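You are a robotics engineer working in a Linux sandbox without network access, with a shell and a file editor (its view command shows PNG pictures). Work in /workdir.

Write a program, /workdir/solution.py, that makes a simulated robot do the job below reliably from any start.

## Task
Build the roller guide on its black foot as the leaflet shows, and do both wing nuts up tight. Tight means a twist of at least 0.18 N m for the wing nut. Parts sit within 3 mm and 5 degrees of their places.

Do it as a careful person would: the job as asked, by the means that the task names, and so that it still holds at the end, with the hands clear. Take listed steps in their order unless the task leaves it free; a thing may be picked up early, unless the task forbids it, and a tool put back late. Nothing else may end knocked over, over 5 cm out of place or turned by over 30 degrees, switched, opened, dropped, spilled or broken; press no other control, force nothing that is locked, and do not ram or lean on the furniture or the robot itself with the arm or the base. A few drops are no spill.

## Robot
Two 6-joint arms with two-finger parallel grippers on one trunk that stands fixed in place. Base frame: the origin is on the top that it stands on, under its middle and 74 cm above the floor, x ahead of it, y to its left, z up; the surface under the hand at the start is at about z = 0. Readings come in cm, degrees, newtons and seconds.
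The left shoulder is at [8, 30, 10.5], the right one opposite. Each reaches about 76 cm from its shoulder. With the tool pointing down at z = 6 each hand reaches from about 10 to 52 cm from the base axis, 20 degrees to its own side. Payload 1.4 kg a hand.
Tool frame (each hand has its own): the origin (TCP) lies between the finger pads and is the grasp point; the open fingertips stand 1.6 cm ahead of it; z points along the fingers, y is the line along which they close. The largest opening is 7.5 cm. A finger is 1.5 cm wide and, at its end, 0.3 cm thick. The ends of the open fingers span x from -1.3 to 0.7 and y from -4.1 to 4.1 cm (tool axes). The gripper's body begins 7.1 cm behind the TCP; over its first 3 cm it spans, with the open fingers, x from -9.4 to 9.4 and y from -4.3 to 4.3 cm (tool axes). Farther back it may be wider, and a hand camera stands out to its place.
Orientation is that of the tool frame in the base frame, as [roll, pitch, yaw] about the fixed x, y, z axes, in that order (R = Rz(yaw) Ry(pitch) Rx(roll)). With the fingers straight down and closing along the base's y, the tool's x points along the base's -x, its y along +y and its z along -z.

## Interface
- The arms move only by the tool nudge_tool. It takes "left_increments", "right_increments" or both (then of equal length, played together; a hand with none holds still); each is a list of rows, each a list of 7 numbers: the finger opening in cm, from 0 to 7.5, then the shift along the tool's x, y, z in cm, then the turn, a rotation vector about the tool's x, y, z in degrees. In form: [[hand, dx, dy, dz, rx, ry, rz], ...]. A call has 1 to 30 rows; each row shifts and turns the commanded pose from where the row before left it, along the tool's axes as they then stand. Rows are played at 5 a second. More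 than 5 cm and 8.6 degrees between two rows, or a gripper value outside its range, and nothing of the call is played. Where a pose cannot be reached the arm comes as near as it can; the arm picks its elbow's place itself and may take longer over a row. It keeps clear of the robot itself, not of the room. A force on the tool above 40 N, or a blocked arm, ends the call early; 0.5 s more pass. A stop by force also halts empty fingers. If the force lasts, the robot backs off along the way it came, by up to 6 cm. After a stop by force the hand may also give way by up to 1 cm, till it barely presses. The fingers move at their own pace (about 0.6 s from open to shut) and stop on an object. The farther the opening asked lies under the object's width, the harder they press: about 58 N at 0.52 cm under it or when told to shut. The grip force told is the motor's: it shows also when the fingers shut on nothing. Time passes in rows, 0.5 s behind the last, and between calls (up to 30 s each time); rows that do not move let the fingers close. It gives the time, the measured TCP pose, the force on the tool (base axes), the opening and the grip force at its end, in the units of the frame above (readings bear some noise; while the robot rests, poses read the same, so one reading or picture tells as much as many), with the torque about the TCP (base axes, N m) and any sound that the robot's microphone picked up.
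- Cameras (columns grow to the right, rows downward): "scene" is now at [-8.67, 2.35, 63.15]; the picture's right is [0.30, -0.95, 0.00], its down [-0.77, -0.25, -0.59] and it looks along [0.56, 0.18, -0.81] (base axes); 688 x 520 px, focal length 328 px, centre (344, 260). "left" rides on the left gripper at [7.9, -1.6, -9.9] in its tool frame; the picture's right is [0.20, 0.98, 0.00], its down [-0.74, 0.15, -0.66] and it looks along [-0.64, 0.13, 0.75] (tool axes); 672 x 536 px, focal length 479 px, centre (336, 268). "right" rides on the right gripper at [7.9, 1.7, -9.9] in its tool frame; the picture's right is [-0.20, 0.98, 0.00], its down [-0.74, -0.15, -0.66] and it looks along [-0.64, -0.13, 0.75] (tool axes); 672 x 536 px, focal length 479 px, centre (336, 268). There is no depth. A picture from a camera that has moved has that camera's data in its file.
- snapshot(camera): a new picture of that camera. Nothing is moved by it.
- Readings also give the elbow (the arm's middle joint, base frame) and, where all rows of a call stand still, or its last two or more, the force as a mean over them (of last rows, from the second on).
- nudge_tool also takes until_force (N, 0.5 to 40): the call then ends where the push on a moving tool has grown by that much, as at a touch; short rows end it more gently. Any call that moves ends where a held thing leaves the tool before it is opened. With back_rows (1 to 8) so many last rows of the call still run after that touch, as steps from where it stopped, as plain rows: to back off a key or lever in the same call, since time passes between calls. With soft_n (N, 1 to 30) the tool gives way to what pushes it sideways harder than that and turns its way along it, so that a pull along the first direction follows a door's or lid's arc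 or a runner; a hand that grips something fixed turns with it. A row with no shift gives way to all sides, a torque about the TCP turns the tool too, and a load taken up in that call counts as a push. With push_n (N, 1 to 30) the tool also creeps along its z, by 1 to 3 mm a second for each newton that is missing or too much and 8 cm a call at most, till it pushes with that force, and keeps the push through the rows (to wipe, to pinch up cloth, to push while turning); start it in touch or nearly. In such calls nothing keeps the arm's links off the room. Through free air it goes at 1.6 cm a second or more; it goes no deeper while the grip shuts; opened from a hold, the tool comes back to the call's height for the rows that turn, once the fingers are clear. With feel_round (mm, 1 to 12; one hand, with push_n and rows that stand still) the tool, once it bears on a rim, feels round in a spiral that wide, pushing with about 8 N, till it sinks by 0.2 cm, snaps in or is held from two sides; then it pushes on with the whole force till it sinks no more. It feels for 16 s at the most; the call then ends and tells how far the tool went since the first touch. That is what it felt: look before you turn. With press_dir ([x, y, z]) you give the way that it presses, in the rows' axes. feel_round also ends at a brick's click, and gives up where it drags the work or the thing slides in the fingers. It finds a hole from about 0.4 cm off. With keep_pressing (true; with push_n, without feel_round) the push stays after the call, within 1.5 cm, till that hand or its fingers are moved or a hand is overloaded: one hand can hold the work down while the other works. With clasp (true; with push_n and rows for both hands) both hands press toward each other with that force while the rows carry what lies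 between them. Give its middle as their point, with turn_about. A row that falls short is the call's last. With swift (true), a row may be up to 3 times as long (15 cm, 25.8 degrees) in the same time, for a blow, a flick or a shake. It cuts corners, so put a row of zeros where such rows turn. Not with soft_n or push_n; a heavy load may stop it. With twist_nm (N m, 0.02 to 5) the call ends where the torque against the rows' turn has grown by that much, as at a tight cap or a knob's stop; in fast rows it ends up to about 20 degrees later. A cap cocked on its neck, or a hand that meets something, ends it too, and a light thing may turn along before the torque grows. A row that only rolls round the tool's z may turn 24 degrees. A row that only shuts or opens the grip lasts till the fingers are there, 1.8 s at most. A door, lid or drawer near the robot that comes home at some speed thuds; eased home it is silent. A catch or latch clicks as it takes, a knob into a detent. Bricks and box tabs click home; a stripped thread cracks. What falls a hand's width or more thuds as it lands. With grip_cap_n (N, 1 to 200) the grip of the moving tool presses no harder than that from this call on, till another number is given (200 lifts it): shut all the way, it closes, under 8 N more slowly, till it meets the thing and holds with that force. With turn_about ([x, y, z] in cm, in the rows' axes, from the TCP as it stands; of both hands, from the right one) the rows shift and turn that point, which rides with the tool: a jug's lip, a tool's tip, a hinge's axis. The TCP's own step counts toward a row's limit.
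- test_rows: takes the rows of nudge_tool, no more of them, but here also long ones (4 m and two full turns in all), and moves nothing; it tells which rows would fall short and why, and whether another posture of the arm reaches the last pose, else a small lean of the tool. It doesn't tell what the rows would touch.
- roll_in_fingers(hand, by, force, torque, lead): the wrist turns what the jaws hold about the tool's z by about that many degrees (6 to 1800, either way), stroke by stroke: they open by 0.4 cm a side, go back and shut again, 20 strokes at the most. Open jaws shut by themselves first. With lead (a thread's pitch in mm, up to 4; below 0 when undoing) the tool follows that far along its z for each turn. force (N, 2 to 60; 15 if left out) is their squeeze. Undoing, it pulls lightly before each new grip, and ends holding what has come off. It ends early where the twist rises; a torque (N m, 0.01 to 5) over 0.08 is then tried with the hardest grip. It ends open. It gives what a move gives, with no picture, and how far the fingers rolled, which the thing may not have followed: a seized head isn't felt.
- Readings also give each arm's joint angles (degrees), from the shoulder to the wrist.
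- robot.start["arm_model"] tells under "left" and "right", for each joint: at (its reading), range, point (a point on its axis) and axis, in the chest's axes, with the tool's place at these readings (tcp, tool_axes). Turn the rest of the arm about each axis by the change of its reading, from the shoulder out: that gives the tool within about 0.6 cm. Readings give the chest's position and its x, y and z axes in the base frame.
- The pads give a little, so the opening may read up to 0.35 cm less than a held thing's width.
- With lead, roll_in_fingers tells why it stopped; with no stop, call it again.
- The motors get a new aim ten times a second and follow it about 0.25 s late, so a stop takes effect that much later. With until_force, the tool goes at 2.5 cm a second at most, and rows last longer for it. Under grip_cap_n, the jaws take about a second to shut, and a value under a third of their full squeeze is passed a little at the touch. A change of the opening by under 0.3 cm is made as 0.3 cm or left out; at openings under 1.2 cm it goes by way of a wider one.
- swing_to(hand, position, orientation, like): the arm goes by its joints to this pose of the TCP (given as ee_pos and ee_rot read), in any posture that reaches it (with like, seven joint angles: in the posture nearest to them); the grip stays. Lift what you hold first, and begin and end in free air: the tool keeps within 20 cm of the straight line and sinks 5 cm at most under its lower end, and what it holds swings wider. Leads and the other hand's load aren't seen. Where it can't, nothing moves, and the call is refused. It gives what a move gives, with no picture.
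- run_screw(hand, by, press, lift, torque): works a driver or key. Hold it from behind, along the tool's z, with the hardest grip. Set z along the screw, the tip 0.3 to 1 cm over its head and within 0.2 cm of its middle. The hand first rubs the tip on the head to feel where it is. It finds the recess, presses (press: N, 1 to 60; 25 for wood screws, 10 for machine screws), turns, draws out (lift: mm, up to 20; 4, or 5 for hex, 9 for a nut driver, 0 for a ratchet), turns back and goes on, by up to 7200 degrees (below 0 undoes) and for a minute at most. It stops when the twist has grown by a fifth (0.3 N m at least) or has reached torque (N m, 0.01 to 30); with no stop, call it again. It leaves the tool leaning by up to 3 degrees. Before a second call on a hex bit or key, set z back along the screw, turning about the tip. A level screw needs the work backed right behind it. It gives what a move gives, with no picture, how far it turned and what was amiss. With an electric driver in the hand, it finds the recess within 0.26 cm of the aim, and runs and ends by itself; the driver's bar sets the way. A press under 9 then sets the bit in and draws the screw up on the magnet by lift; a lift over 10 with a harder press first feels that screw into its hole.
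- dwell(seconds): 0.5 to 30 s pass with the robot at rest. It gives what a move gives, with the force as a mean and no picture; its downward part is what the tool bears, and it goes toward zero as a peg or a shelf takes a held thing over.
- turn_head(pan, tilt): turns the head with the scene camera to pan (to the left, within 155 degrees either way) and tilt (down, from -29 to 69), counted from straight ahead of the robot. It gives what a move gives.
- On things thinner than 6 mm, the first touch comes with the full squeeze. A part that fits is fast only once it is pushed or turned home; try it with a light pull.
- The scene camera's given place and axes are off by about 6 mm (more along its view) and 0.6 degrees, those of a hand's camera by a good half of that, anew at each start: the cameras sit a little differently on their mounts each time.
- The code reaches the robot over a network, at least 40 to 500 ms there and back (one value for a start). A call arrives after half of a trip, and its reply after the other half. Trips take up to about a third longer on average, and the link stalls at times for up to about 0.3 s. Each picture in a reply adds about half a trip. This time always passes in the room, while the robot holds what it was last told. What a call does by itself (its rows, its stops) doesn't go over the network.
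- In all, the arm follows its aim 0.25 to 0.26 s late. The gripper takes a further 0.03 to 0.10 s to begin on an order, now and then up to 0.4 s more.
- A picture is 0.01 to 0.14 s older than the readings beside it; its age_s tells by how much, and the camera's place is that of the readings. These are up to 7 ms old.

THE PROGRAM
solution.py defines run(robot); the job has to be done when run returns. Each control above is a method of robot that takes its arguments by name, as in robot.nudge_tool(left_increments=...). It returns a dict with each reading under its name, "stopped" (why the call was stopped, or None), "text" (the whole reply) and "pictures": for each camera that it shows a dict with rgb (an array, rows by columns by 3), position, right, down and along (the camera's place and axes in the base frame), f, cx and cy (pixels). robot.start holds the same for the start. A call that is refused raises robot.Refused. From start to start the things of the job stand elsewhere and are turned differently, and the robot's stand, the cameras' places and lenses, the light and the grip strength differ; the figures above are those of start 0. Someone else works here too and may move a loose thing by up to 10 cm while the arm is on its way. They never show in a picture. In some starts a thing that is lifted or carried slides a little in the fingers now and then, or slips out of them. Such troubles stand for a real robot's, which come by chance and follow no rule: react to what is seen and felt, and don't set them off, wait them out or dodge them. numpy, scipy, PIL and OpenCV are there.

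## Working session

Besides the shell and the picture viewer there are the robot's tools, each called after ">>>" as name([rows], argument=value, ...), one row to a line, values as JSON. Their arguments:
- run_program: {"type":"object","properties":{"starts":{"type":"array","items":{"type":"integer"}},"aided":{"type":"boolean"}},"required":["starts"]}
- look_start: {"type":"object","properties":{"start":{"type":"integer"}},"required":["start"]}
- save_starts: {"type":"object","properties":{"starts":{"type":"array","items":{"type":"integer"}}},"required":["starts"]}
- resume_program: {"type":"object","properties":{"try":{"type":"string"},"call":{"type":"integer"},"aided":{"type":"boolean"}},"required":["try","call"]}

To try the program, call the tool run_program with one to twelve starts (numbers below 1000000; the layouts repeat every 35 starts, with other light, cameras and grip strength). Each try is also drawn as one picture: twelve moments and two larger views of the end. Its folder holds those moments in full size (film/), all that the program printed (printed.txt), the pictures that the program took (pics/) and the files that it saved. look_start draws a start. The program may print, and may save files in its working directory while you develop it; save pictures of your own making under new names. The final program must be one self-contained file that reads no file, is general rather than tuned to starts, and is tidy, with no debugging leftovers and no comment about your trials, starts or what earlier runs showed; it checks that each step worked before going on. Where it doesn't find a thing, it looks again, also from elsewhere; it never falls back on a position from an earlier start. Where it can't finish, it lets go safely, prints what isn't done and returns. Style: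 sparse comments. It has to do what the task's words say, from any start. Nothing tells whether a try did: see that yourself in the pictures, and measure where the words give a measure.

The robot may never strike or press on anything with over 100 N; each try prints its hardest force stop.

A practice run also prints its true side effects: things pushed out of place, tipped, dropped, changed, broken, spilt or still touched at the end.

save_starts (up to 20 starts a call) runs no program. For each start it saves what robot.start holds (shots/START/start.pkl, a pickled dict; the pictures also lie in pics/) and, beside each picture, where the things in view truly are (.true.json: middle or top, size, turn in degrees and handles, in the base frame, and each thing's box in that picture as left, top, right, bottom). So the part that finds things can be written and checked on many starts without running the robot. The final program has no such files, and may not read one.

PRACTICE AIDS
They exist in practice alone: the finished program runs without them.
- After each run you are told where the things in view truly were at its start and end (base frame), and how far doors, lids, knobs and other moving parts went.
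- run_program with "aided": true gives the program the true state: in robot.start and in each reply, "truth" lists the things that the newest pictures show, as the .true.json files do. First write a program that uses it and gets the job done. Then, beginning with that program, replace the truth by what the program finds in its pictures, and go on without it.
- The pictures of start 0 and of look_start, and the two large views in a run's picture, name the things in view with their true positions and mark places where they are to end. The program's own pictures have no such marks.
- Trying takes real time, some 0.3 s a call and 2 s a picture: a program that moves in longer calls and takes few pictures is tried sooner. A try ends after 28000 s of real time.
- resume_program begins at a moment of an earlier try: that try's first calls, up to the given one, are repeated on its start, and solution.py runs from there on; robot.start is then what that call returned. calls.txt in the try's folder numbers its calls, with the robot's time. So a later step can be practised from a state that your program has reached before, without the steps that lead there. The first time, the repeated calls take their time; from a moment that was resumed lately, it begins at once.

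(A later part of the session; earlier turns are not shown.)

>>> run_program(starts=[1081,1061,1046,1096,1012,1055,1063,1043], aided=true)

```text
start 1081: the program ran to its end; ended at 1388 s after 718 calls; force stops 0; side effects: none; picture: runs/047_start1081/film.png
truly, at the start (base frame, cm): guide foot middle [32.8, 7.0, 3.4], turned 102.0 degrees; steel axle middle [42.3, 45.1, 3.1], turned -70.0 degrees; bronze bush middle [40.2, 25.4, 1.4], turned -150.0 degrees; guide roller middle [43.6, 7.0, 1.3], turned 0.0 degrees; steel axle middle [43.9, 40.8, 3.1], turned -70.0 degrees; thrust washer middle [20.6, 36.4, 1.9], turned -69.0 degrees; bronze bush middle [18.2, 13.4, 1.4], turned 21.0 degrees; guide roller middle [7.9, 2.2, 1.3], turned -165.0 degrees; steel axle middle [45.4, 36.6, 3.1], turned -70.0 degrees; thrust washer middle [22.4, 31.8, 1.9], turned -69.0 degrees; bronze bush middle [29.1, 21.2, 1.4], turned -135.0 degrees; guide roller middle [15.4, 4.8, 1.3], turned 23.0 degrees; top rail middle [39.6, -34.1, 0.6], turned 15.0 degrees; spacer middle [42.7, 0.6, 1.6], turned -107.0 degrees; spacer middle [18.0, -17.7, 1.6], turned 150.0 degrees; wing nut middle [40.3, -24.8, 0.9], turned 90.0 degrees
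truly, at the end (base frame, cm): guide foot middle [32.5, 6.8, 3.4], turned 100.0 degrees; steel axle middle [32.5, 6.8, 3.1], turned -111.0 degrees; guide roller middle [31.9, 10.3, 3.2], turned -57.0 degrees; steel axle middle [31.9, 10.3, 3.1], turned -170.0 degrees; guide roller middle [32.5, 6.8, 3.2], turned -81.0 degrees; steel axle middle [33.1, 3.2, 3.1], turned -138.0 degrees; guide roller middle [33.1, 3.2, 3.2], turned -1.0 degrees; top rail middle [32.5, 6.8, 5.4], turned 100.0 degrees; spacer middle [31.4, 13.0, 3.2], turned -163.0 degrees; wing nut middle [31.4, 13.0, 6.8], turned 176.0 degrees; wing nut middle [33.5, 0.6, 6.8], turned 73.0 degrees
A nut holds against 0.67 N m.
A nut holds against 0.67 N m.
A nut holds against 0.73 N m.
A nut holds against 0.63 N m.
The guide is built and both nuts are tight.
718 1388 cpu 93.02

start 1061: the program ran to its end; ended at 3890 s after 1539 calls; force stops 0; side effects: none; picture: runs/047_start1061/film.png
truly, at the start (base frame, cm): guide foot middle [20.4, 12.2, 3.4], turned 128.0 degrees; steel axle middle [39.3, 40.5, 3.1], turned -78.0 degrees; bronze bush middle [38.4, 24.9, 1.4], turned -52.0 degrees; guide roller middle [14.3, -17.1, 1.3], turned 52.0 degrees; steel axle middle [40.2, 36.1, 3.1], turned -78.0 degrees; thrust washer middle [24.2, 39.4, 1.9], turned -107.0 degrees; guide roller middle [39.8, 10.7, 1.3], turned 51.0 degrees; steel axle middle [41.2, 31.7, 3.1], turned -78.0 degrees; thrust washer middle [22.7, 34.6, 1.9], turned -107.0 degrees; bronze bush middle [36.9, 17.2, 1.4], turned 127.0 degrees; guide roller middle [54.4, -13.3, 1.3], turned -15.0 degrees; top rail middle [39.0, -11.2, 0.6], turned -89.0 degrees; spacer middle [44.5, -20.5, 1.6], turned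 -122.0 degrees; spacer middle [45.0, 2.2, 1.6], turned 63.0 degrees; wing nut middle [38.4, 4.3, 0.9], turned -51.0 degrees; wing nut middle [28.2, -29.8, 0.9], turned 132.0 degrees
truly, at the end (base frame, cm): guide foot middle [19.9, 11.9, 3.4], turned 125.0 degrees; guide roller middle [19.9, 11.9, 3.2], turned 58.0 degrees; guide roller middle [22.0, 9.0, 3.2], turned 55.0 degrees; guide roller middle [17.8, 14.9, 3.2], turned 50.0 degrees; top rail middle [19.9, 11.9, 5.4], turned -55.0 degrees; spacer middle [16.3, 17.1, 3.2], turned 76.0 degrees; wing nut middle [23.5, 6.8, 6.8], turned 89.0 degrees; wing nut middle [16.3, 17.1, 6.8], turned -15.0 degrees
Setback: no spacer where one was expected
Setback: no spacer where one was expected
Setback: no spacer was seen
Setback: no spacer where one was expected
Setback: no spacer where one was expected
Setback: no spacer where one was expected
Setback: no spacer where one was expected
Setback: no spacer where one was expected
Setback: no spacer where one was expected
Setback: no spacer was seen
A nut holds against 0.59 N m.
A nut holds against 0.60 N m.
A nut holds against 0.70 N m.
A nut holds against 0.57 N m.
The guide is built and both nuts are tight.
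1539 3890 cpu 346.06

start 1046: the program ran to its end; ended at 1524 s after 723 calls; force stops 0; side effects: none; picture: runs/047_start1046/film.png
truly, at the start (base frame, cm): guide foot middle [32.8, 7.0, 3.4], turned 102.0 degrees; steel axle middle [42.3, 45.1, 3.1], turned -70.0 degrees; bronze bush middle [40.2, 25.4, 1.4], turned -150.0 degrees; guide roller middle [43.6, 7.0, 1.3], turned 0.0 degrees; steel axle middle [43.9, 40.8, 3.1], turned -70.0 degrees; thrust washer middle [20.6, 36.4, 1.9], turned -69.0 degrees; bronze bush middle [18.2, 13.4, 1.4], turned 21.0 degrees; guide roller middle [7.9, 2.2, 1.3], turned -165.0 degrees; steel axle middle [45.4, 36.6, 3.1], turned -70.0 degrees; thrust washer middle [22.4, 31.8, 1.9], turned -69.0 degrees; bronze bush middle [29.1, 21.2, 1.4], turned -135.0 degrees; guide roller middle [15.4, 4.8, 1.3], turned 23.0 degrees; top rail middle [39.6, -34.1, 0.6], turned 15.0 degrees; spacer middle [42.7, 0.6, 1.6], turned -107.0 degrees; spacer middle [18.0, -17.7, 1.6], turned 150.0 degrees; wing nut middle [40.3, -24.8, 0.9], turned 90.0 degrees
truly, at the end (base frame, cm): guide foot middle [33.2, 7.0, 3.4], turned 94.0 degrees; steel axle middle [33.5, 3.4, 3.1], turned -179.0 degrees; guide roller middle [32.9, 10.6, 3.2], turned -55.0 degrees; steel axle middle [33.3, 7.0, 3.1], turned -116.0 degrees; guide roller middle [33.3, 6.9, 3.2], turned -86.0 degrees; steel axle middle [33.0, 10.6, 3.1], turned -161.0 degrees; guide roller middle [33.5, 3.4, 3.2], turned -1.0 degrees; top rail middle [33.3, 7.0, 5.4], turned 94.0 degrees; spacer middle [33.7, 0.7, 3.2], turned -118.0 degrees; spacer middle [32.8, 13.3, 3.2], turned -175.0 degrees; wing nut middle [32.8, 13.3, 6.8], turned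 -170.0 degrees; wing nut middle [33.7, 0.7, 6.8], turned 73.0 degrees
A nut holds against 0.61 N m.
A nut holds against 0.67 N m.
A nut holds against 0.64 N m.
A nut holds against 0.57 N m.
The guide is built and both nuts are tight.
723 1524 cpu 88.58

start 1096: the program ran to its end; ended at 1562 s after 708 calls; force stops 0; side effects: none; picture: runs/047_start1096/film.png
truly, at the start (base frame, cm): guide foot middle [20.4, 12.2, 3.4], turned 128.0 degrees; steel axle middle [39.3, 40.5, 3.1], turned -78.0 degrees; bronze bush middle [38.4, 24.9, 1.4], turned -52.0 degrees; guide roller middle [14.3, -17.1, 1.3], turned 52.0 degrees; steel axle middle [40.2, 36.1, 3.1], turned -78.0 degrees; guide roller middle [39.8, 10.7, 1.3], turned 51.0 degrees; steel axle middle [41.2, 31.7, 3.1], turned -78.0 degrees; thrust washer middle [22.7, 34.6, 1.9], turned -107.0 degrees; bronze bush middle [36.9, 17.2, 1.4], turned 127.0 degrees; guide roller middle [54.4, -13.3, 1.3], turned -15.0 degrees; top rail middle [39.0, -11.2, 0.6], turned -89.0 degrees; spacer middle [44.5, -20.5, 1.6], turned -122.0 degrees; spacer middle [45.0, 2.2, 1.6], turned 63.0 degrees; wing nut middle [38.4, 4.3, 0.9], turned -51.0 degrees; wing nut middle [28.2, -29.8, 0.9], turned 132.0 degrees; axle stand middle [40.2, 36.1, 1.1], turned -78.0 degrees
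truly, at the end (base frame, cm): guide foot middle [20.4, 11.9, 3.4], turned 122.0 degrees; steel axle middle [22.3, 8.8, 3.1], turned -148.0 degrees; guide roller middle [20.3, 11.9, 3.2], turned 39.0 degrees; steel axle middle [20.4, 11.9, 3.1], turned -150.0 degrees; guide roller middle [22.3, 8.9, 3.2], turned 54.0 degrees; steel axle middle [18.5, 15.0, 3.1], turned -115.0 degrees; guide roller middle [18.4, 15.0, 3.2], turned 17.0 degrees; top rail middle [20.4, 11.9, 5.4], turned -58.0 degrees; spacer middle [17.0, 17.3, 3.2], turned -58.0 degrees; wing nut middle [23.7, 6.5, 6.8], turned 90.0 degrees; wing nut middle [17.0, 17.2, 6.8], turned -12.0 degrees
A nut holds against 0.61 N m.
A nut holds against 0.61 N m.
A nut holds against 0.79 N m.
A nut holds against 0.78 N m.
The guide is built and both nuts are tight.
708 1561 cpu 95.15

start 1012: the program ran to its end; ended at 2301 s after 830 calls; force stops 0; side effects: none; picture: runs/047_start1012/film.png
truly, at the start (base frame, cm): guide foot middle [36.9, 30.7, 3.4], turned -33.0 degrees; thrust washer middle [61.4, 38.9, 1.9], turned -136.0 degrees; bronze bush middle [61.3, 16.5, 1.4], turned 128.0 degrees; guide roller middle [52.3, 19.8, 1.3], turned 116.0 degrees; steel axle middle [68.3, 23.8, 3.1], turned -148.0 degrees; thrust washer middle [57.8, 35.4, 1.9], turned -136.0 degrees; bronze bush middle [74.4, 34.4, 1.4], turned 30.0 degrees; guide roller middle [28.5, -23.2, 1.3], turned 49.0 degrees; thrust washer middle [54.3, 31.9, 1.9], turned -136.0 degrees; bronze bush middle [48.7, 23.0, 1.4], turned 17.0 degrees; guide roller middle [25.4, 9.7, 1.3], turned 166.0 degrees; top rail middle [49.1, 7.7, 0.6], turned -129.0 degrees; spacer middle [21.9, 18.6, 1.6],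 turned -161.0 degrees; spacer middle [16.9, -3.1, 1.6], turned -152.0 degrees; wing nut middle [12.3, -11.0, 0.9], turned 63.0 degrees; wing nut middle [34.3, -3.2, 0.9], turned 166.0 degrees
truly, at the end (base frame, cm): guide foot middle [36.9, 30.7, 3.4], turned -33.0 degrees; steel axle middle [33.9, 32.6, 3.1], turned -93.0 degrees; thrust washer middle [33.9, 32.7, 1.8], turned -153.0 degrees; bronze bush middle [36.9, 30.7, 3.3], turned 115.0 degrees; guide roller middle [52.3, 19.8, 1.3], turned 116.0 degrees; steel axle middle [36.9, 30.7, 3.1], turned -154.0 degrees; thrust washer middle [36.9, 30.7, 1.8], turned -168.0 degrees; bronze bush middle [74.4, 34.4, 1.4], turned 30.0 degrees; guide roller middle [28.5, -23.2, 1.3], turned 49.0 degrees; steel axle middle [39.9, 28.8, 3.1], turned -153.0 degrees; thrust washer middle [39.9, 28.8, 1.8], turned -153.0 degrees; bronze bush middle [39.9, 28.8, 3.3], turned -46.0 degrees; guide roller middle [25.4, 9.7, 1.3], turned 166.0 degrees; top rail middle [49.1, 7.7, 0.6], turned -129.0 degrees; spacer middle [21.9, 18.6, 1.6], turned -161.0 degrees; spacer middle [16.9, -3.1, 1.6], turned -152.0 degrees
Setback: no way to take the bush
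Setback: no bush where one was expected
Setback: no bush was seen
Setback: no bush where one was expected
Setback: no bush was seen
Setback: no bush where one was expected
Setback: no bush was seen
Setback: no bush where one was expected
Setback: no bush was seen
Setback: no bush where one was expected
Setback: no bush was seen
Giving up: no bush was seen
Not done: fit the bush at +3.6 cm along the foot; fit the roller at -3.6 cm along the foot; fit the roller at +0.0 cm along the foot; fit the roller at +3.6 cm along the foot; fit the spacer at -6.3 cm along the foot; fit the spacer at +6.3 cm along the foot; fit the rail at +0.0 cm along the foot; fit the nut at -6.3 cm along the foot; fit the nut at +6.3 cm along the foot
830 2301 cpu 463.94

start 1055: the program ran to its end; ended at 1840 s after 811 calls; force stops 0; side effects: none; picture: runs/047_start1055/film.png
truly, at the start (base frame, cm): guide foot middle [26.7, 16.8, 3.4], turned 74.0 degrees; guide roller middle [24.7, -2.8, 1.3], turned 36.0 degrees; steel axle middle [43.8, 44.6, 3.1], turned -69.0 degrees; thrust washer middle [26.4, 36.0, 1.9], turned -87.0 degrees; bronze bush middle [45.8, 19.3, 1.4], turned 0.0 degrees; guide roller middle [22.6, -10.0, 1.3], turned 40.0 degrees; steel axle middle [45.4, 40.4, 3.1], turned -69.0 degrees; thrust washer middle [26.6, 31.0, 1.9], turned -87.0 degrees; bronze bush middle [44.7, 12.6, 1.4], turned 59.0 degrees; guide roller middle [41.7, -10.4, 1.3], turned 10.0 degrees; top rail middle [51.4, -22.1, 0.6], turned -133.0 degrees; spacer middle [49.1, 7.6, 1.6], turned -64.0 degrees; spacer middle [46.1, -7.1, 1.6], turned 128.0 degrees; wing nut middle [49.6, 12.6, 0.9], turned -80.0 degrees; wing nut middle [37.3, 5.6, 0.9], turned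 -92.0 degrees; bush board middle [29.4, 36.1, 1.0], turned -87.0 degrees
truly, at the end (base frame, cm): guide foot middle [26.3, 17.2, 3.4], turned 74.0 degrees; guide roller middle [25.3, 13.8, 3.2], turned 5.0 degrees; steel axle middle [26.3, 17.2, 3.1], turned -122.0 degrees; guide roller middle [26.3, 17.3, 3.2], turned 8.0 degrees; steel axle middle [27.3, 20.7, 3.1], turned -168.0 degrees; guide roller middle [27.3, 20.7, 3.2], turned -35.0 degrees; top rail middle [26.4, 17.2, 5.4], turned -106.0 degrees; spacer middle [24.6, 11.1, 3.2], turned -96.0 degrees; spacer middle [28.0, 23.3, 3.2], turned 126.0 degrees; wing nut middle [28.0, 23.3, 6.8], turned 22.0 degrees; wing nut middle [24.6, 11.2, 6.8], turned -5.0 degrees
Setback: no bush was seen
Setback: the rail is not between the fingers
Setback: no rail where one was expected
Setback: no rail was seen
A nut holds against 0.60 N m.
A nut holds against 0.72 N m.
A nut holds against 0.57 N m.
A nut holds against 0.63 N m.
The guide is built and both nuts are tight.
811 1840 cpu 136.58

start 1063: the program ran to its end; ended at 1633 s after 898 calls; force stops 0; side effects: none; picture: runs/047_start1063/film.png
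truly, at the start (base frame, cm): guide foot middle [37.0, 22.5, 3.4], turned 180.0 degrees; steel axle middle [47.8, 44.5, 3.1], turned -80.0 degrees; guide roller middle [36.8, 11.6, 1.3], turned -28.0 degrees; thrust washer middle [28.5, 37.2, 1.9], turned -81.0 degrees; bronze bush middle [21.9, 34.8, 1.4], turned -114.0 degrees; guide roller middle [45.2, -4.3, 1.3], turned 94.0 degrees; steel axle middle [49.4, 35.6, 3.1], turned -80.0 degrees; thrust washer middle [29.3, 32.3, 1.9], turned -81.0 degrees; bronze bush middle [12.2, 20.0, 1.4], turned -113.0 degrees; guide roller middle [23.6, 20.5, 1.3], turned -179.0 degrees; top rail middle [27.1, -18.8, 0.6], turned 161.0 degrees; spacer middle [31.9, 6.2, 1.6], turned 131.0 degrees; spacer middle [38.9, -23.4, 1.6], turned -139.0 degrees; wing nut middle [28.2, -30.8, 0.9], turned 105.0 degrees; wing nut middle [26.1, 11.4, 0.9], turned 78.0 degrees; bush board middle [31.5, 37.7, 1.0], turned -81.0 degrees
truly, at the end (base frame, cm): guide foot middle [36.8, 23.1, 3.4], turned 176.0 degrees; steel axle middle [33.2, 23.4, 3.1], turned -88.0 degrees; guide roller middle [36.8, 23.1, 3.2], turned -1.0 degrees; guide roller middle [33.2, 23.3, 3.2], turned 135.0 degrees; guide roller middle [40.4, 22.9, 3.2], turned -138.0 degrees; top rail middle [36.8, 23.2, 5.4], turned 176.0 degrees; spacer middle [30.6, 23.6, 3.2], turned -113.0 degrees; wing nut middle [30.5, 23.5, 6.8], turned 23.0 degrees; wing nut middle [43.1, 22.8, 6.8], turned -164.0 degrees
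Setback: the rail did not go on
A nut holds against 0.74 N m.
A nut holds against 0.61 N m.
A nut holds against 0.67 N m.
A nut holds against 0.56 N m.
The guide is built and both nuts are tight.
898 1633 cpu 107.55

start 1043: the program ran to its end; ended at 1528 s after 782 calls; force stops 0; side effects: none; picture: runs/047_start1043/film.png
truly, at the start (base frame, cm): guide foot middle [49.7, 14.1, 3.4], turned -53.0 degrees; steel axle middle [70.7, 26.8, 3.1], turned -137.0 degrees; thrust washer middle [58.8, 41.0, 1.9], turned -152.0 degrees; bronze bush middle [39.9, 11.3, 1.4], turned -151.0 degrees; guide roller middle [41.3, 27.3, 1.3], turned 34.0 degrees; steel axle middle [67.4, 23.7, 3.1], turned -137.0 degrees; thrust washer middle [54.4, 38.7, 1.9], turned -152.0 degrees; bronze bush middle [65.9, 31.9, 1.4], turned 146.0 degrees; guide roller middle [20.3, 2.0, 1.3], turned 54.0 degrees; thrust washer middle [49.9, 36.3, 1.9], turned -152.0 degrees; guide roller middle [45.9, 5.5, 1.3], turned -147.0 degrees; top rail middle [37.9, -19.0, 0.6], turned 2.0 degrees; spacer middle [26.8, 18.2, 1.6], turned -45.0 degrees; spacer middle [15.8, -21.9, 1.6], turned -154.0 degrees; wing nut middle [30.1, 11.4, 0.9], turned -102.0 degrees; wing nut middle [41.0, -4.6, 0.9], turned -91.0 degrees
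truly, at the end (base frame, cm): guide foot middle [39.4, 18.0, 3.4], turned -69.0 degrees; steel axle middle [38.1, 21.4, 3.1], turned 156.0 degrees; guide roller middle [39.4, 18.0, 3.2], turned -47.0 degrees; steel axle middle [39.4, 18.0, 3.1], turned -174.0 degrees; guide roller middle [40.7, 14.7, 3.2], turned 45.0 degrees; steel axle middle [40.7, 14.7, 3.1], turned -157.0 degrees; guide roller middle [38.2, 21.4, 3.2], turned -170.0 degrees; top rail middle [39.4, 18.0, 5.4], turned 110.0 degrees; spacer middle [41.7, 12.2, 3.2], turned -69.0 degrees; spacer middle [37.2, 23.9, 3.2], turned -62.0 degrees; wing nut middle [41.6, 12.2, 6.8], turned 16.0 degrees; wing nut middle [37.2, 23.9, 6.8], turned 29.0 degrees; collet chuck middle [-47.2, -61.0, 7.1], turned -135.0 degrees; collet chuck middle [-49.8, -53.5, 7.1], turned -135.0 degrees; collet chuck middle [-52.1, -66.0, 7.1], turned -135.0 degrees; chuck stand middle [-52.2, -61.0, 3.9], turned -135.0 degrees
A nut holds against 0.57 N m.
A nut holds against 0.68 N m.
A nut holds against 0.67 N m.
A nut holds against 0.69 N m.
The guide is built and both nuts are tight.
782 1527 cpu 98.73
```

```bash
cd /workdir && ls runs | tail -10 && grep -n -i -E "bush|SETBACK|STOP" runs/047_start1012/say.txt | cut -c1-200 | head -70
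```

```text
039_start115
039_start116
047_start1012
047_start1043
047_start1046
047_start1055
047_start1061
047_start1063
047_start1081
047_start1096
17: 28   65    see bush 0.00/0/0.0 [0. 0. 0. 0. 0. 0.] 
51: 59  116    see bush 0.64/141/1.0 [-0.   3.1 -5.7 -8.7 -0.   0. ] 
52: 59  116    see bush 0.00/0/0.0 [0. 0. 0. 0. 0. 0.] 
117:113  208    see bush 0.00/0/0.0 [0. 0. 0. 0. 0. 0.] 
212:183  328 plan bush [49.011 23.662  1.4  ] left cost 1.0 tilt 15 goal [39.356 29.315  3.998]
217:185  333    see bush 0.90/228/0.6 [-5.2  1.2  0.   0.   0.   0. ] 
222:187  339    see bush 0.83/186/4.2 [ 0.1  0.3  0.   0.  -0.   0. ] 
224:189  343    see bush 0.95/265/3.6 [ 0.1 -0.1 -0.   0.   0.  -0. ] 
226:191  345    see bush 0.92/261/3.4 [ 0. -0. -0.  0.  0. -0.] 
228:193  347    see bush 0.90/264/5.1 [ 0. -0.  0. -0.  0. -0.] 
231:196  351    see bush 0.98/118/0.7 [-0.6 -0.2  0.4 -0.1  0.1  0. ] 
233:198  355    see bush 0.97/118/0.3 [-0.  0. -0.  0. -0.  0.] 
237:200  358    see bush 0.98/114/0.2 [-0.  0.  0.  0. -0.  0.] 
244:204  365    see bush 0.93/114/0.3 [ 0.   0.  -0.   0.  -0.1 -0. ] 
249:207  369    see bush 0.94/156/0.6 [ 0.1  0.2  0.1 -0.   0.2  0. ] 
250:207  369 TRUE bush [-3.55 -0.04  3.3 ] tilt 0 yaw -46.0 foot [36.9, 30.7] -33.00
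251:207  369 plan bush [61.51 17.15  1.4 ] left cost 1.4 tilt 30 goal [36.571 31.341  4.01 ]
256:209  373    see bush 0.61/211/3.0 [29.8  7.7 -0.  -0.  -0.   0. ] 
260:211  380    see bush 0.99/138/2.9 [-34.1  -6.3   0.   -0.   -0.   -0.1] DRIFT 1.20
266:213  384    see bush 0.86/246/1.2 [ 5.3 -2.2  0.1 -0.   0.  -3.3] DRIFT 1.20
268:217  392    see bush 0.91/312/2.0 [-4.2  1.2  0.1 -0.1 -0.1  2.8] DRIFT 0.25
270:221  398    see bush 0.87/290/2.9 [-0.2  0.4  0.   0.   0.  -2.1] 
272:225  405    see bush 0.88/296/1.0 [ 0.1  0.2  0.   0.   0.  -1. ] 
275:228  409    see bush 0.88/143/1.8 [ 1.   0.8  0.5 -0.   0.1 -0.1] 
277:230  414    see bush 0.93/144/1.6 [-0.3 -0.2  0.3 -0.   0.   0. ] 
281:232  417    see bush 0.95/144/0.8 [-0.1 -0.1  0.1 -0.1  0.   0. ] 
288:236  425    see bush 0.86/144/0.4 [ 0.1  0.1 -0.1 -0.2  0.2 -0. ] 
293:239  428    see bush 0.96/227/0.5 [ 0.1 -0.1  0.1 -0.1  0.2 -0. ] 
294:239  428 TRUE bush [-0.   0.   3.3] tilt 0 yaw 115.0 foot [36.9, 30.7] -33.00
295:239  428 plan bush [74.771 35.669  0.7  ] none
300:241  461    see bush 0.95/117/0.6 [-1.9 -2.5 -0.  -0.   0.   0. ] 
305:243  476    see bush 0.62/233/2.7 [29.8  7.4  0.  -0.  -0.  -0.5] DRIFT 1.20
307:243  476 SETBACK no way to take the bush
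315:246  492    audit bush -3.60 0.91 138
316:246  492    audit bush 0.00 0.89 142
319:248  496 plan bush [77.542 36.204  1.401] none
322:250  509    see bush 0.95/127/2.6 [-30.3  -8.3  -0.   -0.    0.   -1.6] DRIFT 1.20
327:252  524    see bush 0.58/234/3.3 [35.4  9.1  0.1  0.  -0.   1. ] DRIFT 1.20
329:252  524 SETBACK no bush where one was expected
337:255  531    audit bush -3.60 0.90 137
338:255  531    audit bush 0.00 0.93 142
372:284  606 SETBACK no bush was seen
381:296  641    audit bush -3.60 0.91 139
382:296  641    audit bush 0.00 0.95 143
385:298  645 plan bush [74.825 35.436  1.4  ] left cost 18.1 tilt 50 goal [33.211 33.235  4.007]
390:300  663    see bush 0.52/183/5.2 [0. 0. 0. 0. 0. 0.] DRIFT 1.20
391:300  663 SETBACK no bush where one was expected
407:317  693    audit bush -3.60 0.91 141
408:317  693    audit bush 0.00 0.92 145
499:428 1026 SETBACK no bush was seen
508:437 1051    audit bush -3.60 0.90 140
509:437 1051    audit bush 0.00 0.95 144
512:439 1055 plan bush [75.371 35.546  0.7  ] none
519:441 1090    see bush 0.95/120/2.0 [-9.6 -5.1 -0.   0.  -0.   0. ] 
525:443 1108    see bush 0.08/220/1.1 [0. 0. 0. 0. 0. 0.] 
527:443 1108 SETBACK no bush where one was expected
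535:446 1115    audit bush -3.60 0.92 137
536:446 1115    audit bush 0.00 0.93 141
630:557 1446 SETBACK no bush was seen
639:568 1475    audit bush -3.60 0.90 139
640:568 1475    audit bush 0.00 0.94 143
644:570 1480 plan bush [75.769 35.659  0.7  ] none
650:572 1514    see bush 0.95/121/2.3 [-11.9  -5.9  -0.    0.   -0.    0. ] 
656:574 1533    see bush 0.08/179/0.4 [0. 0. 0. 0. 0. 0.] 
658:574 1533 SETBACK no bush where one was expected
698:590 1563    audit bush -3.60 0.90 141
699:590 1563    audit bush 0.00 0.91 145
789:701 1890 SETBACK no bush was seen
798:710 1914    audit bush -3.60 0.86 139
799:710 1914    audit bush 0.00 0.96 143
```

```bash
cd /workdir && cat dev/src/g_space.py dev/src/i_plan.py
```

```text
# ---------------------------------------------------------------- room to move

HAND = [box((-10.0, 1.2), (-5.2, 5.2), (-12.5, -6.7)), rod(3.6, -20, -9, -4.45, sides=12)]
CAMERA = Solid(list(itertools.product((-1.9, 1.9), (-1.9, 1.9), (-3.0, 0.4))))
STALK = box((0, 7.9), (-2.8, 2.8), (-13.5, -10.0))
ARM_BASE = [box((-3.8, 3.8), (-10, 10), (0, 0.5)), rod(4, 0, 10.5, sides=12)]
POLE = [rod(5.5, 0, 0.8, sides=12), Solid(circle(3.3, 0, sides=12), circle(3.3, 50, -16, sides=12))]
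TRUNK = POLE[0].skin(1.5)
COLUMN = np.vstack([solid.skin(1.5) for solid in ARM_BASE + [rod(4.5, 10, 40, sides=12)]])
BACKDROP = np.vstack([Solid(leaflet(0), [(18, y, 0) for y in (-21.4, 21.4)]).skin(1.2),
                      np.mgrid[17:18, -80:81:3, 0:52:3].reshape(3, -1).T])
PAD = np.array([0.05, 0, 1.2])
SNUG = 0.8
# The robot keeps balls on the hand (x, y, z, radius) off capsules on itself (two ends, radius).
GUARD_FINGER = np.array([(-0.1, 0.05, 0.5, 1.8), (0.2, 1.85, -5.1, 1.8)])
GUARD_HAND = np.array([(-3.6, -2.3, -4.8, 4.9), (-3.6, 2.3, -4.8, 4.9), (-8.2, -5.3, -6.2, 2.3), (-8.2, 5.3, -6.2, 2.3),
                       (-2.6, 0, -10, 5.3), (-4.6, 0, -8.4, 6.2), (-4.4, 0, -18.4, 4.8)])
GUARD_POLE = [((3, 0, 2.8), (-12.7, 0, 39.3), 1.3), ((-0.6, 0, 0), (-0.6, 0, -1), 5.5)]
GUARD_BASE = [((-0.2, 0, -6.4), (-0.2, 0, 4.3), 4.9), ((0.4, -7.6, -3.4), (0.4, 7.6, -3.4), 3.2)]
GUARD_UPPER_ARM = [((-0.7, 0, -1.4), (-0.1, 0, 1.5), 3.6), ((-0.1, 0, 1.5), (-4.2, 0, 25.7), 3.7)]


def finger_corners(opening):
    return np.vstack([solid.corners + side * opening / 2 * Y for side in FINGERS for solid in FINGERS[side]]
                     + [(0, side * opening / 2, 1.6) for side in FINGERS])


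def hand_corners(arm, opening):
    return np.vstack([finger_corners(opening), apply(arm.nominal_mount, CAMERA.corners)]
                     + [solid.corners for solid in HAND])


def limbs(arm, q):
    """Middles of balls, 5 cm in radius, that cover the upper arm and then the forearm and wrist."""
    chain = arm.chain(q)
    shoulder, elbow, wrist, knuckle = (T[..., None, :3, 3] for T in chain[1:5])
    shares = np.linspace(0, 1, 7)[:, None]
    return np.concatenate([shoulder + shares * (elbow - shoulder), elbow + shares * (wrist - elbow), knuckle,
                           apply(chain[4], -6 * X[None])], -2)


def arm_clouds(arm, q, opening):
    """Clouds of points whose hulls cover an arm from its base plate to its finger tips."""
    tool, balls = arm.true(q), limbs(arm, q)
    ball = 5 * unit(np.array(list(itertools.product((-1, 0, 1), repeat=3))))
    hand = [solid.corners + side * opening / 2 * Y for side in FINGERS for solid in FINGERS[side]]
    hand += [solid.corners for solid in HAND + [STALK]] + [apply(arm.nominal_mount, CAMERA.corners)]
    return ([solid.corners + arm.base * (1, 1, 0) for solid in ARM_BASE] + [apply(tool, points) for points in hand]
            + [np.vstack([a + ball, b + ball]) for a, b in zip(balls, balls[1:])])


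def self_gap(arm, q, opening):
    """For each posture, how far the arm is from where the robot would stop it as too near to itself."""
    def nearest(points, radii, capsules):
        gaps = []
        for a, b, radius in capsules:
            span, off = np.subtract(b, a), points - a
            gaps.append(norm(off - np.clip(off @ span / (span @ span), 0, 1)[..., None] * span) - radius - radii)
        return np.min(gaps, (0, -1))

    chain, camera = arm.chain(q), arm.nominal_mount[:3, 3] * (1.1, 1.2, 1.08)
    fingers = GUARD_FINGER + (0, opening / 2, 0, 0.35 * (1 - opening / OPEN))
    hand = np.vstack([fingers, fingers * (1, -1, 1, 1), GUARD_HAND, np.r_[camera, 2.2]])
    balls = np.concatenate([apply(chain[6], hand[:, :3]), apply(chain[4], np.array([(-7.7, 0, 1.9)]))], -2)
    radii = np.r_[hand[:, 3], 3.3]
    return np.min([nearest(balls, radii, GUARD_POLE),
                   nearest(limbs(arm, q)[..., 7:14, :], 4.5, GUARD_POLE),
                   nearest(balls - arm.base, radii, GUARD_BASE),
                   nearest(balls - arm.base * (1, -1, 1), radii, GUARD_BASE),
                   nearest(apply(inverse(chain[1]), balls), radii, GUARD_UPPER_ARM)], 0) - arm.shyness


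def hand_distance(arm, points, opening):
    """Distance from the hand to points in the tool's frame; the fingers may come nearer than the rest."""
    mirrored = points.copy()
    mirrored[..., 1] = np.abs(points[..., 1]) - opening / 2
    return np.min([solid.distance(mirrored) + 0.65 for solid in FINGERS[1]]
                  + [solid.distance(points) for solid in HAND + [STALK]]
                  + [CAMERA.distance(apply(inverse(arm.nominal_mount), points))], 0)


def clearance(arm, q, opening, obstacles):
    """For each posture, the least gap between the arm and the table, itself or the obstacles' points."""
    tools, balls, corners = arm.true(q), limbs(arm, q)[:, 4:], hand_corners(arm, opening)
    gaps = np.min([apply(tools, corners[corners[:, 2] < -4])[..., 2].min(1), balls[..., 2].min(1) - 6,
                   self_gap(arm, q, opening)], 0)
    tall = KDTree(obstacles[obstacles[:, 2] > 4])
    for k, tool in enumerate(tools):
        points = apply(inverse(tool), obstacles)
        points = points[norm(points - (-2, 0, -9)) < 17]
        gaps[k] = hand_distance(arm, points, opening).min(initial=gaps[k])
        gaps[k] = min(gaps[k], tall.query(balls[k])[0].min() - 5)
    return gaps


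def route(arm, start, goal, opening, obstacles, height=8.0):
    """A joint path to a posture that rises over all that stands on the table."""
    t = np.linspace(0, 1, 41)[1:, None]
    across = np.clip((t - 0.15) / 0.7, 0, 1)
    bump = np.sin(np.pi / 2 * np.clip(np.minimum(t, 1 - t) / 0.25, 0, 1))
    straight = start + (goal - start) * across ** 2 * (3 - 2 * across)
    corners = hand_corners(arm, opening)
    if arm.load:
        corners = np.vstack([corners, apply(arm.load.local(), arm.load.shape.corners)])
    ends = np.array([start, goal])
    places, room = arm.true(ends)[:, :2, 3], clearance(arm, ends, opening, obstacles)
    best, best_margin = straight, -np.inf
    detours = itertools.product((0, 4, 8, 13, 20, 30, 45), (0, 20, 45))
    for lift, fold in sorted(detours, key=lambda detour: detour[0] + 1.2 * detour[1]):
        path = straight + bump * DEG * np.array([0, -lift - 0.8 * fold, fold, -0.5 * fold, 0, 0])
        path = path.clip(np.minimum(arm.low + DEG, ends.min(0)), np.maximum(arm.high - DEG, ends.max(0)))
        tools = arm.true(path)
        away = norm(tools[:, None, :2, 3] - places)
        wrists = apply(inverse(arm.chain(path)[0]) @ arm.chain(path)[4], np.zeros((1, 3)))[..., 0]
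        margin = (apply(tools, corners)[..., 2].min(1) - np.minimum(height, 2.5 * away.min(1))).min()
        margin -= 99 * (wrists.min() < 5)
        if margin > best_margin:
            wanted = np.minimum(1.5, (room - 0.3 + 0.2 * away).min(1))
            margin = min(margin, (clearance(arm, path[::2], opening, obstacles) - wanted[::2]).min())
        if margin > best_margin:
            best, best_margin = path, margin
        if margin >= 0:
            break
    return best, best_margin


# ---------------------------------------------------------------- choosing grasps

# A seat's heights: the top of its pin, the narrow mouth, where the part is let go and where it rests.
Seat = namedtuple("Seat", "kind x top mouth release rest")
SEATS = ([Seat("axle", x, FOOT_TOP, FOOT_TOP, 0.45, 0.4) for x in SOCKETS]
         + [Seat("washer", x, 5.8, 5.8, 4.4, 1.6) for x in SOCKETS]
         + [Seat("bush", x, 5.8, 5.8, 4.0, 1.9) for x in SOCKETS]
         + [Seat("roller", x, 5.8, 4.7, 3.4, 1.9) for x in SOCKETS]
         + [Seat("spacer", x, STUD_TOP, STUD_TOP, 5.0, 1.6) for x in STUDS]
         + [Seat("rail", 0.0, STUD_TOP, STUD_TOP, 4.8, 4.8)]
         + [Seat("nut", x, STUD_TOP, STUD_TOP, 6.1, 6.0) for x in STUDS])
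# For each part: how high on it the pads lie, how much higher for a leaning hand, and its width there.
GRIPS = {"axle": (3.7, 1.0, 0.8), "washer": (-0.2, 0, 2.4), "bush": (1.3, 0.9, 1.4), "roller": (1.0, 0.9, 3.2),
         "spacer": (1.6, 1.0, 1.3), "rail": (0.9, 0, 3.0), "nut": (0.55, 0, 1.3)}
# How much wider than a part the fingers open, and what that costs.
PLAYS = ((1.6, 0), (0.8, 2), (OPEN, 4))
OVER_PINS, NUT_OPENING = 7.6, 5.0
PRESS, TWIST = 20.0, 0.55
SPINS = np.arange(0, 360, 15) * DEG
TILTS = np.r_[-65:45:5, 45:66:2.5] * DEG
STROKE_TILTS = np.array([0, 6, -6, 12, -12]) * DEG
Transfer = namedtuple("Transfer", "cost arm flip grasp width opening goal relay")
Stroke = namedtuple("Stroke", "ease tilt low high")


def upright(pose):
    return lean(pose) < 45 * DEG


def flips(kind, pose):
    """The frames in which a part looks alike; a lying tube can be stood on either end."""
    if kind not in ROUND or upright(pose):
        return [np.eye(4)]
    return [np.eye(4), frame(SHAPES[kind].corners[:, 2].max() * Z) @ hinge(0, np.pi)]


def at_rest(kind, pose):
    """The pose in which a part settles that is let go just over the table."""
    rest, axis = (np.eye(4), 0) if upright(pose) else (postures(kind)[-1][0], 2)
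    settled = hinge(2, np.arctan2(*pose[1::-1, axis]) - np.arctan2(*rest[1::-1, axis])) @ rest
    middle = SHAPES[kind].middle[None]
    return frame((apply(pose, middle) - apply(settled, middle))[0] * (1, 1, 0)) @ settled


def flat_washer(kind, pose):
    """Whether a part is so thin and lies so that the finger tips must touch what it lies on."""
    return kind == "washer" and pose[2, 3] < FOOT_TOP + 0.05


def grasps(kind, pose, tilt, along):
    """Tool poses in a part's frame that pinch it with level jaws and tilted fingers; and the width."""
    height, higher, width = GRIPS[kind]
    spins = SPINS if kind in ROUND else np.array([0, np.pi])
    if not upright(pose):
        spins = np.arctan2(-pose[2:3, 1], -pose[2:3, 0]) + np.pi * (tilt > 0)
        tilt += np.pi / 2 - np.pi * (tilt > 0)
        if kind == "nut":
            height, width = 1.3, 3.2
    height += higher * np.clip(abs(tilt) / (15 * DEG) - 2.3, 0, 1.1)
    tools = pose @ frame((along, 0, height)) @ pointing(spins, tilt) @ frame(-PAD)
    floor = apply(pose, SHAPES[kind].corners)[:, 2].min() + 0.13
    if kind == "washer":
        floor = floor - 0.15 if flat_washer(kind, pose) else 0
    lift = (floor - apply(tools, finger_corners(width))[..., 2].min(1)).clip(0)
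    return inverse(pose) @ raised(tools, lift)[lift < 0.7], width


def above(tools, height):
    """Tool poses higher up, and drawn back the more, the more they lean."""
    return frame(height * (Z - 0.25 * tools[..., :3, 2] * (1, 1, 0))) @ tools


def awkwardness(arm, q):
    """A cost for postures that twist the wrist or lie near the end of a joint's range."""
    room = arm.room(q)
    costs = (q[..., 4] / (60 * DEG)) ** 2 + (q[..., 5] / (120 * DEG)) ** 2 + (2 - room / (6 * DEG)).clip(0) ** 2
    return np.where(room > 2.5 * DEG, costs, np.inf)


def cheapest(arm, stages, opening, obstacles, doubt=0.0, bound=np.inf):
    """Of several ways, each a row of tool poses from low to high, the index and cost of the best.

    Doubt shuffles them.
    """
    best = None
    if stages.size:
        q = arm.reach(stages)
        costs = awkwardness(arm, q).max(1) + doubt * np.random.default_rng(int(100 * doubt)).random(len(q))
        for k in np.argsort(costs):
            if costs[k] >= bound:
                break
            space = clearance(arm, q[k], opening, obstacles).min()
            cost = costs[k] + 1.5 * max(2.2 - space, 0) ** 2 + 10 * max(SNUG - space, 0)
            if space > max(-0.3 - 0.15 * doubt, -0.85) and cost < bound:
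                best, bound = k, cost
    return best, bound


def seat_poses(foot, seat):
    """The poses in which a part may be let go at its seat."""
    return foot @ standing(seat.x, 0, seat.release) @ hinge(2, SPINS[::12] if seat.kind == "rail" else SPINS)


def putting(goals, grasp):
    """For each goal, the tool's poses at it, part way up and clear of the pins."""
    heights = np.outer(np.maximum(OVER_PINS - goals[:, 2, 3], 2.5), (0, 0.4, 1))
    return raised((goals @ grasp)[:, None], heights)


def turning(arm, foot, x, height, yaws, tilt):
    """The postures that hold a nut at a height on a stud, with the hand at some yaws."""
    place = apply(foot, np.array([(x, 0, height + GRIPS["nut"][0])]))[0]
    return arm.reach(frame(place) @ pointing(yaws, tilt) @ frame(-PAD))


def plan_stroke(arm, foot, x, obstacles, tilts, least):
    """The tilt with which a hand can give the nut on a stud half a turn, and its least and greatest yaw."""
    stud = apply(foot, x * X[None])[0] - arm.base
    bearing = np.arctan2(stud[1], stud[0])
    yaws, best = bearing + np.arange(-130, 131, 5) * DEG, None
    for tilt in tilts if norm(stud[:2]) < 48 else ():
        q, higher = (turning(arm, foot, x, height, yaws, tilt) for height in (6.2, 7.4))
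        ease = np.minimum(arm.room(q), arm.room(higher)) / (8 * DEG)
        free = ease > 0
        space = np.minimum(clearance(arm, q[free], NUT_OPENING, obstacles),
                           self_gap(arm, q + arm.pushing(q, PAD, -PRESS * Z), 0)[free])
        ease[free] = np.minimum(ease[free], 0.4 + 2 * (space - SNUG))
        windows = np.lib.stride_tricks.sliding_window_view(ease, 38).min(1).clip(max=0.8)
        k = np.argmax(windows - 0.02 * np.abs(yaws[:len(windows)] + np.pi / 2 - bearing))
        if windows[k] > (best.ease + 0.1 if best else least):
            spare = np.argmin(np.r_[ease[k:], 0] > min(least, 0.3)) - 1
            best = Stroke(windows[k], tilt, yaws[k], yaws[k + spare])
        if best and best.ease > 0.7:
            break
    return best


def best_transfer(arms, kind, pose, goals, obstacles, doubt=0.0, bound=np.inf):
    """The best way to take a part from a pose to one of its goals, or None.

    Each arm comes with the cost of putting it to work and the tilts that it may use.
    """
    def slant(tilt):
        return abs(tilt) if upright(pose) == upright(goals[0]) else max(abs(tilt), np.pi / 2 - abs(tilt))

    best = None
    options = [(switch + (slant(tilt) / (40 * DEG)) ** 2 + abs(along) / 2 + unusual, arm, tilt, along, play)
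               for arm, switch, tilts in arms for tilt in tilts if slant(tilt) < 66 * DEG
               for play, unusual in PLAYS for along in ((0, 2, -2) if kind == "rail" else (0,))]
    options.sort(key=lambda option: option[0])
    for (cost, arm, tilt, along, play), flip in itertools.product(options, flips(kind, pose)):
        if cost >= bound:
            break
        pinches, width = grasps(kind, pose @ flip, tilt, along)
        tools = pose @ flip @ pinches
        opening = min(width + play, OPEN)
        k, taking = cheapest(arm, np.stack([tools, above(tools, 2), above(tools, 5)], 1), opening,
                             obstacles[arm], doubt, bound - cost)
        if k is not None:
            j, giving = cheapest(arm, putting(goals, pinches[k]), width + 1.4, obstacles[arm], 0, bound - cost - taking)
            if j is not None:
                bound = cost + taking + giving
                best = Transfer(bound, arm, flip, pinches[k], width, opening, goals[j], False)
    return best
```

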